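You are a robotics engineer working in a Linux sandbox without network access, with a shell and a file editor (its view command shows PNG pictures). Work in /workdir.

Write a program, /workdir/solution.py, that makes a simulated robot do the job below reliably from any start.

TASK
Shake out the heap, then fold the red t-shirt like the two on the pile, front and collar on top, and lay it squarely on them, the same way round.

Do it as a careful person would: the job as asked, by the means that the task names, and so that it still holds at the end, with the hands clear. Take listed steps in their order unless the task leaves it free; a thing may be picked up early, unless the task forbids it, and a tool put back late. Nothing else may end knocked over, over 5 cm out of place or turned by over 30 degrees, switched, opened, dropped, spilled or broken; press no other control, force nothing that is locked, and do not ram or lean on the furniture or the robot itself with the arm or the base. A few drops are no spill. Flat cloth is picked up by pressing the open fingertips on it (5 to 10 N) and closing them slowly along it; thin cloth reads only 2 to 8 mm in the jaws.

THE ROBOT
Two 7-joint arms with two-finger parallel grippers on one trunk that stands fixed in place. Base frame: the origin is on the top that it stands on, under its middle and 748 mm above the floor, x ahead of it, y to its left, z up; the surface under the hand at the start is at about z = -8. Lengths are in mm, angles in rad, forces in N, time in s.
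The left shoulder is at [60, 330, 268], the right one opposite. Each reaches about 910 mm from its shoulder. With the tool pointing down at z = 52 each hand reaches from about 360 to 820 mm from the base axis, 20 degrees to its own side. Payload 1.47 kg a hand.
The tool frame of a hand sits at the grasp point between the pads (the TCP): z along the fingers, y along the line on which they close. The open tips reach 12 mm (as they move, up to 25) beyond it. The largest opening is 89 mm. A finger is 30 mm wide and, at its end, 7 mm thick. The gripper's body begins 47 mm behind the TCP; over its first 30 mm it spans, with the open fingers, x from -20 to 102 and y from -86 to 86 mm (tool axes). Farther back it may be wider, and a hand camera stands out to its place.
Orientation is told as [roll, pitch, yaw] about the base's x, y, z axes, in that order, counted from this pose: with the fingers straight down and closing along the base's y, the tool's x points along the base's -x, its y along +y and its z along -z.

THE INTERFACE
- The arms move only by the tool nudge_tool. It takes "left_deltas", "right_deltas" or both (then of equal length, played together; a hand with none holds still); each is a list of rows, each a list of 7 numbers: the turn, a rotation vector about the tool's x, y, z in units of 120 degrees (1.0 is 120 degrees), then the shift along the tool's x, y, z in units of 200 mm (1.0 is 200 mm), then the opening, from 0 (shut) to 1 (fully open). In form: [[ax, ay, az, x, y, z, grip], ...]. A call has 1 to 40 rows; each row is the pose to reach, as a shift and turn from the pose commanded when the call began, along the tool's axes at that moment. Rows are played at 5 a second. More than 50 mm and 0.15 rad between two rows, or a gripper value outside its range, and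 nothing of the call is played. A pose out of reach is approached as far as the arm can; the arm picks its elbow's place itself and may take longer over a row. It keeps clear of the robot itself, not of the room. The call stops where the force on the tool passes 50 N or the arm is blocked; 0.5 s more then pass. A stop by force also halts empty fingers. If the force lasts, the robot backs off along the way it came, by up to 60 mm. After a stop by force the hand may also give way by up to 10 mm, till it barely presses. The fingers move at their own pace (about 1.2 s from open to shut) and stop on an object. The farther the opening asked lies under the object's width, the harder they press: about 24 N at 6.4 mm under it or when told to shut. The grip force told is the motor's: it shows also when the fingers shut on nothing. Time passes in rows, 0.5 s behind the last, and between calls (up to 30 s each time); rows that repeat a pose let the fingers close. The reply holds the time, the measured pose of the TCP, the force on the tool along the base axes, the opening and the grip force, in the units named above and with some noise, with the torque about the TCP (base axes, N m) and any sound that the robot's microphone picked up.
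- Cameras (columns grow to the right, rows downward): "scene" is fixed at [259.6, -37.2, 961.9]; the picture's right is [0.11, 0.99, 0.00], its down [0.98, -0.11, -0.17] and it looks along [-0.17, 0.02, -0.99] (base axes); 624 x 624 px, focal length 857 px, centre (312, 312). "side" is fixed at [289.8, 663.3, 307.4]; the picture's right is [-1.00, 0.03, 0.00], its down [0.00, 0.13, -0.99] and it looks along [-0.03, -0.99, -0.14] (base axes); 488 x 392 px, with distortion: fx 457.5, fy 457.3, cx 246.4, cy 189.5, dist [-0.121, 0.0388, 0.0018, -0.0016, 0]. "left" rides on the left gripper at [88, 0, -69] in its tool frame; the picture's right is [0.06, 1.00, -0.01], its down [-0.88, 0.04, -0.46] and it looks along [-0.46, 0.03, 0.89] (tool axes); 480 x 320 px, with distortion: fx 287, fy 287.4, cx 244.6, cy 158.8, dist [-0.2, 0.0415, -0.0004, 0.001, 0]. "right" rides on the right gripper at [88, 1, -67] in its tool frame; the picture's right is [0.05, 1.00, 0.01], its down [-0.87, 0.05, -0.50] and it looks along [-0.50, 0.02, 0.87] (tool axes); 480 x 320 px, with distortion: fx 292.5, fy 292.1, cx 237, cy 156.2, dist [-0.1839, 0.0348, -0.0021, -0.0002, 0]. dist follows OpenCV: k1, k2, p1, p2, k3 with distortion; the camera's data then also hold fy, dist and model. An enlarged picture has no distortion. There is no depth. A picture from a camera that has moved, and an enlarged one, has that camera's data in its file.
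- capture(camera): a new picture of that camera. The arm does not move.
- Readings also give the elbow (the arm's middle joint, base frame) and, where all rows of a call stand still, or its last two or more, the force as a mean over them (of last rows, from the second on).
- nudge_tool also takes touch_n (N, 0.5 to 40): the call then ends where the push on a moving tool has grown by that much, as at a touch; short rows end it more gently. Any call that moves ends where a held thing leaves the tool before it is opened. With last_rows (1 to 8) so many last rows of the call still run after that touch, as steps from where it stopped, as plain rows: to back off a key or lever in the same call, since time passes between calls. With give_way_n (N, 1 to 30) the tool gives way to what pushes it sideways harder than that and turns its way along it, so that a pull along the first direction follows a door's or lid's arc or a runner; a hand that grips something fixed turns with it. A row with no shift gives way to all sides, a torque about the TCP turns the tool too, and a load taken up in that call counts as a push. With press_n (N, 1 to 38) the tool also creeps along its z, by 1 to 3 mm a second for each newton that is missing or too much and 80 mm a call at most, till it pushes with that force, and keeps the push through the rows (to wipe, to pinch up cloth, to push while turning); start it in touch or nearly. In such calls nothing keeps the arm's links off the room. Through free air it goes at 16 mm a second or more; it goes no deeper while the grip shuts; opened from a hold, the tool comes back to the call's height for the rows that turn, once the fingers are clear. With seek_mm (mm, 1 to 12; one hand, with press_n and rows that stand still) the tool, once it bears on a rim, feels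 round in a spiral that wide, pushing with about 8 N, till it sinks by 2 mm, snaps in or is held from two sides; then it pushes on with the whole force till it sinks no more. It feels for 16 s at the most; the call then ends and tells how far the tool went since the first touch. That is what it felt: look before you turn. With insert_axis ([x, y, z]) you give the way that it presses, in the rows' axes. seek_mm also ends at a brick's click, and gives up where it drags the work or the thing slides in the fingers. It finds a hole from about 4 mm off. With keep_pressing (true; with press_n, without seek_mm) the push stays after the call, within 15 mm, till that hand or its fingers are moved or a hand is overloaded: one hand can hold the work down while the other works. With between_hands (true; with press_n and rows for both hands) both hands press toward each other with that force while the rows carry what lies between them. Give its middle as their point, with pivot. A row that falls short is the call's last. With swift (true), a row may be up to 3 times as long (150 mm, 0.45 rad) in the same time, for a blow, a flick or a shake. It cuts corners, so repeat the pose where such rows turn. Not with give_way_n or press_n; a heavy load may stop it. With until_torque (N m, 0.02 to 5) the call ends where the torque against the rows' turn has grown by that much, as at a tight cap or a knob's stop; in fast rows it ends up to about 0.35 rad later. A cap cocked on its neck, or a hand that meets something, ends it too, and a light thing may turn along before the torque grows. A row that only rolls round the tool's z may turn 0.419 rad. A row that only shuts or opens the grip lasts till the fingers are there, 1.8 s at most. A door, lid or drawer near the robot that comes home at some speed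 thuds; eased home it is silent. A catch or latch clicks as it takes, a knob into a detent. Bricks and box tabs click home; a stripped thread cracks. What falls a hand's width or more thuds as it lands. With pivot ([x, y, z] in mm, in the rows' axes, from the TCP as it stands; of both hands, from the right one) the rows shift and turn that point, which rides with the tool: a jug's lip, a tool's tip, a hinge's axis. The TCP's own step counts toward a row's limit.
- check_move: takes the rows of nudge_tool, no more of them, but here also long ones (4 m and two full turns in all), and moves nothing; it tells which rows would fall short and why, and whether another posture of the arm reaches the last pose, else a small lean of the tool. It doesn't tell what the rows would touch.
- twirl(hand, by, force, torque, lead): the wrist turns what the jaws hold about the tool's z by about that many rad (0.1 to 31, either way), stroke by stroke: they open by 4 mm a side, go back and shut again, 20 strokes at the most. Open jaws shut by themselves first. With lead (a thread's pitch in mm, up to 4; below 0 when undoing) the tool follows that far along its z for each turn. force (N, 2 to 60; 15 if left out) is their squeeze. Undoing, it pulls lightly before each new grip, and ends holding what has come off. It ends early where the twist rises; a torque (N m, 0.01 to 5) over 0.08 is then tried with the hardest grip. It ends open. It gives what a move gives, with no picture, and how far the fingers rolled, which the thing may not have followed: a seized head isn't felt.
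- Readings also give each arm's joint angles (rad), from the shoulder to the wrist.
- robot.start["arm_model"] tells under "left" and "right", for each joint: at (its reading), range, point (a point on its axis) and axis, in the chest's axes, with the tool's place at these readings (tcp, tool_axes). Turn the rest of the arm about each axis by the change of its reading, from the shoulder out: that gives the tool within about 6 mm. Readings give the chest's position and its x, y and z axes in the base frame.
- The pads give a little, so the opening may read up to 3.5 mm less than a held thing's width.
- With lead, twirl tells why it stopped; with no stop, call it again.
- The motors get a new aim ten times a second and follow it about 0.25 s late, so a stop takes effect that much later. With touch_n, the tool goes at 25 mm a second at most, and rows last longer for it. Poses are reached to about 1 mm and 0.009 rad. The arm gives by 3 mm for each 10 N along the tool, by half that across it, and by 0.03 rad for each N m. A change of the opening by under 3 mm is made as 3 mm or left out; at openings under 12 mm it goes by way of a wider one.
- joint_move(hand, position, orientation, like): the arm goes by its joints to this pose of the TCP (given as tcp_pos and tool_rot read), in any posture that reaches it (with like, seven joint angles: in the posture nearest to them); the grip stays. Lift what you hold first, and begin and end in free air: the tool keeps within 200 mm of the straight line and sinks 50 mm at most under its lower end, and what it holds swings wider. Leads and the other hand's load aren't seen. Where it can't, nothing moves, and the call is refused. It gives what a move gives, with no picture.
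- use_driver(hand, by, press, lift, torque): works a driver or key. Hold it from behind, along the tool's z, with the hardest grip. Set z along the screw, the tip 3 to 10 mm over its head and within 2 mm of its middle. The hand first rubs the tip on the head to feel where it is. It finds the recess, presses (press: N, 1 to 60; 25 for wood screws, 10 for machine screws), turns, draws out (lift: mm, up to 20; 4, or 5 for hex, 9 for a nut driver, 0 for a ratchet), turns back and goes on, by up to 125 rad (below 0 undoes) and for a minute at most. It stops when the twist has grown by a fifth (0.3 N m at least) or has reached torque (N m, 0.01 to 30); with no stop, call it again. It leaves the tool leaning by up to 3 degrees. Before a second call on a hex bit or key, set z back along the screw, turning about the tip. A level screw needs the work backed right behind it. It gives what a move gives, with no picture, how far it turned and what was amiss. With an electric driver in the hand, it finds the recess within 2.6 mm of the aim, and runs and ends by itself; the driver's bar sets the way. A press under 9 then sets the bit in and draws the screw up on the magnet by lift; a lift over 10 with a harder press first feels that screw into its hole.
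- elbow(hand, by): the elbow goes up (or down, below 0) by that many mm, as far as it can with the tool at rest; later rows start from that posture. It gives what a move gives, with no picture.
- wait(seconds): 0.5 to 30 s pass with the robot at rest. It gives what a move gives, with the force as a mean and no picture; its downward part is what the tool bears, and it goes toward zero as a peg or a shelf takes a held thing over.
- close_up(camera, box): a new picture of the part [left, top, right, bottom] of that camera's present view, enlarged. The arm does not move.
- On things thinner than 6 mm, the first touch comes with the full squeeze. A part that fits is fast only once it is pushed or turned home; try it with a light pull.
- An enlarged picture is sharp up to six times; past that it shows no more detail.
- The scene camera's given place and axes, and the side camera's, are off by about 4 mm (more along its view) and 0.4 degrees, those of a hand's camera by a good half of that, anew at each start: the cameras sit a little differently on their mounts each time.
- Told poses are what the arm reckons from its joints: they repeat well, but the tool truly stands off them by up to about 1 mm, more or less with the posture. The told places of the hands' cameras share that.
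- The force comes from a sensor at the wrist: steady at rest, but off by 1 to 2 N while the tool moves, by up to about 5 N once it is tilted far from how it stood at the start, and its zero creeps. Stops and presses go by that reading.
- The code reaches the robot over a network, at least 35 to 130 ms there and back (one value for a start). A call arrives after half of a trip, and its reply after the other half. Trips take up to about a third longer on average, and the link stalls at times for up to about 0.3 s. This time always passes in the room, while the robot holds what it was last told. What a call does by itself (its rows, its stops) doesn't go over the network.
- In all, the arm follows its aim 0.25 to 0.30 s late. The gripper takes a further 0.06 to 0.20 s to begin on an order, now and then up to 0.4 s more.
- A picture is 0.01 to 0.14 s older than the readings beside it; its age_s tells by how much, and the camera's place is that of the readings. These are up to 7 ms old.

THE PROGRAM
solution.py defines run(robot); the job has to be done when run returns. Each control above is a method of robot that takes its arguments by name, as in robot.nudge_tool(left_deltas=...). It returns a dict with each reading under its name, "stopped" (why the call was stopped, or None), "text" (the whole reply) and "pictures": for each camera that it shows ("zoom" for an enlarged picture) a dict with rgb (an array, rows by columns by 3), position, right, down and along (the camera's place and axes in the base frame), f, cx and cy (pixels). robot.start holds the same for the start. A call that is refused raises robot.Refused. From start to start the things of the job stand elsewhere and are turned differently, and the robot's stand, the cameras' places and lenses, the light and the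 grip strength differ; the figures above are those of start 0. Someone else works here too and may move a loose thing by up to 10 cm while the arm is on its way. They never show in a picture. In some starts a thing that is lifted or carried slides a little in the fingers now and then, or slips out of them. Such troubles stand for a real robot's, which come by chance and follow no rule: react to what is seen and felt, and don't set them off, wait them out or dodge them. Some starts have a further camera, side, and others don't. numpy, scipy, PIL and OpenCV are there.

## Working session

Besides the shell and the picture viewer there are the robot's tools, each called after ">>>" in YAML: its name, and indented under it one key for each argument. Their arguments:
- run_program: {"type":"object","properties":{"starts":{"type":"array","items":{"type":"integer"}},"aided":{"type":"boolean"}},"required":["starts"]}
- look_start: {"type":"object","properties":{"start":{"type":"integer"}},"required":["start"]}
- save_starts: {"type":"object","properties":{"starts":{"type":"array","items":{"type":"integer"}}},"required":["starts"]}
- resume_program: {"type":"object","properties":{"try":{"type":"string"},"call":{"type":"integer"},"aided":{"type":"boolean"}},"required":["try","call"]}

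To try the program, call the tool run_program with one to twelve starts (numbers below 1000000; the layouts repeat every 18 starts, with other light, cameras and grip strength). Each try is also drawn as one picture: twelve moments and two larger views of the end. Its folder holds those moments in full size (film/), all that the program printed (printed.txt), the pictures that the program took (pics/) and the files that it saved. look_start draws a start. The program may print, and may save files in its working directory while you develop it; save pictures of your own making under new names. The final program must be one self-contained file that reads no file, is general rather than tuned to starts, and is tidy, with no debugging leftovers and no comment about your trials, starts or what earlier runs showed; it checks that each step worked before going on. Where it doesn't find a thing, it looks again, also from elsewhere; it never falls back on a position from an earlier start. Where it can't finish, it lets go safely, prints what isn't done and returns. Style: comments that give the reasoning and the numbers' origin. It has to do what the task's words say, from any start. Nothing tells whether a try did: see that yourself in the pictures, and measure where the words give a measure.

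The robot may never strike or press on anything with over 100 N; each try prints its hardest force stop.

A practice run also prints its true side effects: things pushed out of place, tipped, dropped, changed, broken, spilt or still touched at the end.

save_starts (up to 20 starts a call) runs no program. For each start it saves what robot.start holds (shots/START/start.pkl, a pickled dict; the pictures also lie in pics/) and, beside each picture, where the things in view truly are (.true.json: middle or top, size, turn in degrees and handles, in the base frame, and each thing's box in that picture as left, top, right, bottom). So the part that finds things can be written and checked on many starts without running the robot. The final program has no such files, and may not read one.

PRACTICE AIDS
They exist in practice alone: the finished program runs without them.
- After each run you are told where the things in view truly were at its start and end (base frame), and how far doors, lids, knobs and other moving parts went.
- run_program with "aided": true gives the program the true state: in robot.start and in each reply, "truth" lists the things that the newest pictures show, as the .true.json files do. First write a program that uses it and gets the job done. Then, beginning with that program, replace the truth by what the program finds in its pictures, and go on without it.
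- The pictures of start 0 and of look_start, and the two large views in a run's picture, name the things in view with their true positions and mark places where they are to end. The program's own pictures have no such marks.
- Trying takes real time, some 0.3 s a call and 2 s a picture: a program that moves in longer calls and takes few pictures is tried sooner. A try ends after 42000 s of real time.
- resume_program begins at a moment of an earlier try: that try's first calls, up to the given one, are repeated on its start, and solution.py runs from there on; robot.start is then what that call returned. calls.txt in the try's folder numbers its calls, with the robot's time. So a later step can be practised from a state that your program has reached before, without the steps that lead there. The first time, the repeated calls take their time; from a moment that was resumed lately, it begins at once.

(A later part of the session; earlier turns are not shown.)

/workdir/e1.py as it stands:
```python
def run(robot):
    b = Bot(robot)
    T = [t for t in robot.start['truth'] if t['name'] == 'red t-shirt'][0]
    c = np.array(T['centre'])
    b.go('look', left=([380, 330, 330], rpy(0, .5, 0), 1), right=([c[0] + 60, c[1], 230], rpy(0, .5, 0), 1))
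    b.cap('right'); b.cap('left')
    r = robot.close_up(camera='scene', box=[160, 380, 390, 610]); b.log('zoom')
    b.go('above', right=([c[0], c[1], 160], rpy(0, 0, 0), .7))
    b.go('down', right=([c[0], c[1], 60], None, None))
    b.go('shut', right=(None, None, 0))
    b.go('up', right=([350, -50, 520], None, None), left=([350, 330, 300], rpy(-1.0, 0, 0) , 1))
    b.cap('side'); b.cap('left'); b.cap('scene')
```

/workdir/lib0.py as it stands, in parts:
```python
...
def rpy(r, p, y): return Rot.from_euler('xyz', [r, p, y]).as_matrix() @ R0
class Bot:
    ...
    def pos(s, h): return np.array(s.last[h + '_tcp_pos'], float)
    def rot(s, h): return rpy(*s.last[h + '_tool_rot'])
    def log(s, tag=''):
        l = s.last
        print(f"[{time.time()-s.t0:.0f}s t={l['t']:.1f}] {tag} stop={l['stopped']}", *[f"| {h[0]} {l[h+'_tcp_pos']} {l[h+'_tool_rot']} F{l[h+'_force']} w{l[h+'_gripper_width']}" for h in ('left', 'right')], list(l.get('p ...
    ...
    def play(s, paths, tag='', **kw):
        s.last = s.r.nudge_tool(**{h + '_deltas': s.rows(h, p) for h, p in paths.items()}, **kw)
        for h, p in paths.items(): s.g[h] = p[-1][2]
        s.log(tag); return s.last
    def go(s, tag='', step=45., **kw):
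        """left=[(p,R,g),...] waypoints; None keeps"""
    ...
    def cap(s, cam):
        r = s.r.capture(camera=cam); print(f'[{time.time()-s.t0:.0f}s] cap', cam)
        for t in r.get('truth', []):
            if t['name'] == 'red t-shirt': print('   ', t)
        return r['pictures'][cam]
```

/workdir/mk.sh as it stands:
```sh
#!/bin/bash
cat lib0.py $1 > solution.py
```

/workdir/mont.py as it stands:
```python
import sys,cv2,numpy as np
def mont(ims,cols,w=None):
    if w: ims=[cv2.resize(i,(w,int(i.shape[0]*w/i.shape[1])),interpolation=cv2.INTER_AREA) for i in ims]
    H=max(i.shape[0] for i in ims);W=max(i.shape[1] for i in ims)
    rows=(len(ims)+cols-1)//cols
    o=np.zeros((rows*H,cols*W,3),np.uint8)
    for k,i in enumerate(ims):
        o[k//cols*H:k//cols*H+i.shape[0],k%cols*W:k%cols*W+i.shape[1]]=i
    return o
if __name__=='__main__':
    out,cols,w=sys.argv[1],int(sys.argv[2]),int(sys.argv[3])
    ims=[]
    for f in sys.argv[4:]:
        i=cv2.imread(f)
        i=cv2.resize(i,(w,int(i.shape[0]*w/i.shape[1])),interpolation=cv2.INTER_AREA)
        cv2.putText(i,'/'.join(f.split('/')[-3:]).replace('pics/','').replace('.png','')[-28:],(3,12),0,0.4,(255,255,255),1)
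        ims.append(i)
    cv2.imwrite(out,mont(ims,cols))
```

>>> run_program:
  starts: [0]
  aided: true

```text
start 0: the program crashed; ended at 2 s after 2 calls; force stops 0; side effects: none; picture: runs/003_start0/film.png
truly, at the start (base frame, mm): red t-shirt middle [292.0, -71.0, 24.0], its own corners (two of the hem, then the upper outer ends) [[213.0, -69.0, -6.0], [286.0, -67.0, -6.0], [333.0, -174.0, -7.0], [244.0, 10.0, -7.0]], the middle of its top edge [374.0, -101.0, -3.0], 21% lying open; red banana plug middle [386.0, -384.0, -2.0], turned -71.0 degrees; red banana plug middle [291.0, -321.0, -2.0], turned -57.0 degrees; red patch lead middle [261.0, -406.0, -5.0]; blue banana plug middle [309.0, -474.0, -2.0], turned -50.0 degrees; folded yellow t-shirt middle [295.0, 369.0, 22.0]; folded blue t-shirt middle [293.0, 377.0, 2.0]; blue banana plug middle [390.0, -551.0, -2.0], turned -64.0 degrees
truly, at the end (base frame, mm): red t-shirt middle [292.0, -71.0, 24.0], its own corners (two of the hem, then the upper outer ends) [[213.0, -69.0, -6.0], [286.0, -67.0, -6.0], [333.0, -174.0, -7.0], [244.0, 10.0, -7.0]], the middle of its top edge [374.0, -101.0, -3.0], 21% lying open; folded yellow t-shirt middle [295.0, 369.0, 22.0]; folded blue t-shirt middle [293.0, 377.0, 2.0]; red banana plug middle [291.0, -321.0, -2.0], turned -57.0 degrees; red banana plug middle [386.0, -384.0, -2.0], turned -71.0 degrees; red patch lead middle [261.0, -406.0, -5.0]
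e banana plug', 'centre': [309.0, -474.0, -2.0], 'size': [12.0, 12.0, 56.0], 'yaw': -50.0, 'tilt': 90, 'foot_top_z': [-8.0, 4.0]}, {'name': 'folded yellow t-shirt', 'centre': [295.0, 369.0, 22.0], 'corners': [[178.0, 306.0, 23.0], [298.0, 234.0, 23.0], [421.0, 397.0, 28.0], [262.0, 492.0, 30.0]], 'top_z': 33.0}, {'name': 'folded blue t-shirt', 'centre': [293.0, 377.0, 2.0], 'corners': [[174.0, 320.0, 5.0], [290.0, 243.0, 4.0], [419.0, 399.0, 9.0], [265.0, 501.0, 10.0]], 'top_z': 12.0}, {'name': 'blue banana plug', 'centre': [390.0, -551.0, -2.0], 'size': [12.0, 12.0, 56.0], 'yaw': -64.0, 'tilt': 90, 'foot_top_z': [-8.0, 4.0]}]
[2s t=1.9] look stop=None | l [379.4, 329.4, 329.9] [-0.002, 0.501, -0.002] F[-0.1, 0.1, 0.3] w88.8 | r [352.8, -71.2, 229.3] [0.0, 0.504, -0.005] F[0.7, -0.1, 0.3] w88.8 []
t: 1.9
left_tcp_pos: [379.4, 329.4, 329.9]
left_tool_rot: [-0.002, 0.501, -0.002]
left_force: [-0.1, 0.1, 0.3]
left_wrist_torque: [-0.02, -0.04, 0.01]
left_gripper_width: 88.8
left_finger_force: 0.0
left_joint angles: [0.756, -0.143, -0.7, 1.848, -0.052, 1.902, -3.06]
left_elbow: [81.9, 355.9, 563.9]
right_tcp_pos: [352.8, -71.2, 229.3]
right_tool_rot: [0.0, 0.504, -0.005]
right_force: [0.7, -0.1, 0.3]
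right_wrist_torque: [0.02, 0.04, -0.02]
right_gripper_width: 88.8
right_finger_force: 0.0
right_joint angles: [2.403, -0.391, -1.684, 1.95, -0.038, 1.52, -2.344]
right_elbow: [181.9, -370.0, 536.9]
left joints allow a turn about the tool's z of: [0.0, -6.109]
right joints allow a turn about the tool's z of: [5.585, -1.745]
chest position: [0.1, -0.1, 268.0]
chest axes: [[1.0, 0.0001, 0.0], [-0.0001, 1.0, 0.0], [0.0, 0.0, 1.0]]
Traceback (most recent call last):
  File "solution.py", line 58, in run
    b.cap('right'); b.cap('left')
    ~~~~~^^^^^^^^^
  File "solution.py", line 47, in cap
    r = s.r.capture(camera=cam); s.last = r; s.log('cap ' + cam)
                                             ~~~~~^^^^^^^^^^^^^^
  File "solution.py", line 17, in log
    print(f"[{time.time()-s.t0:.0f}s t={l['t']:.1f}] {tag} stop={l['stopped']}", *[f"| {h[0]} {l[h+'_tcp_pos']} {l[h+'_tool_rot']} F{l[h+'_force']} w{l[h+'_gripper_width']}" for h in ('left', 'right')], list(l.get('pictures', {})), flush=True)
                                        ~^^^^^
KeyError: 't'
```

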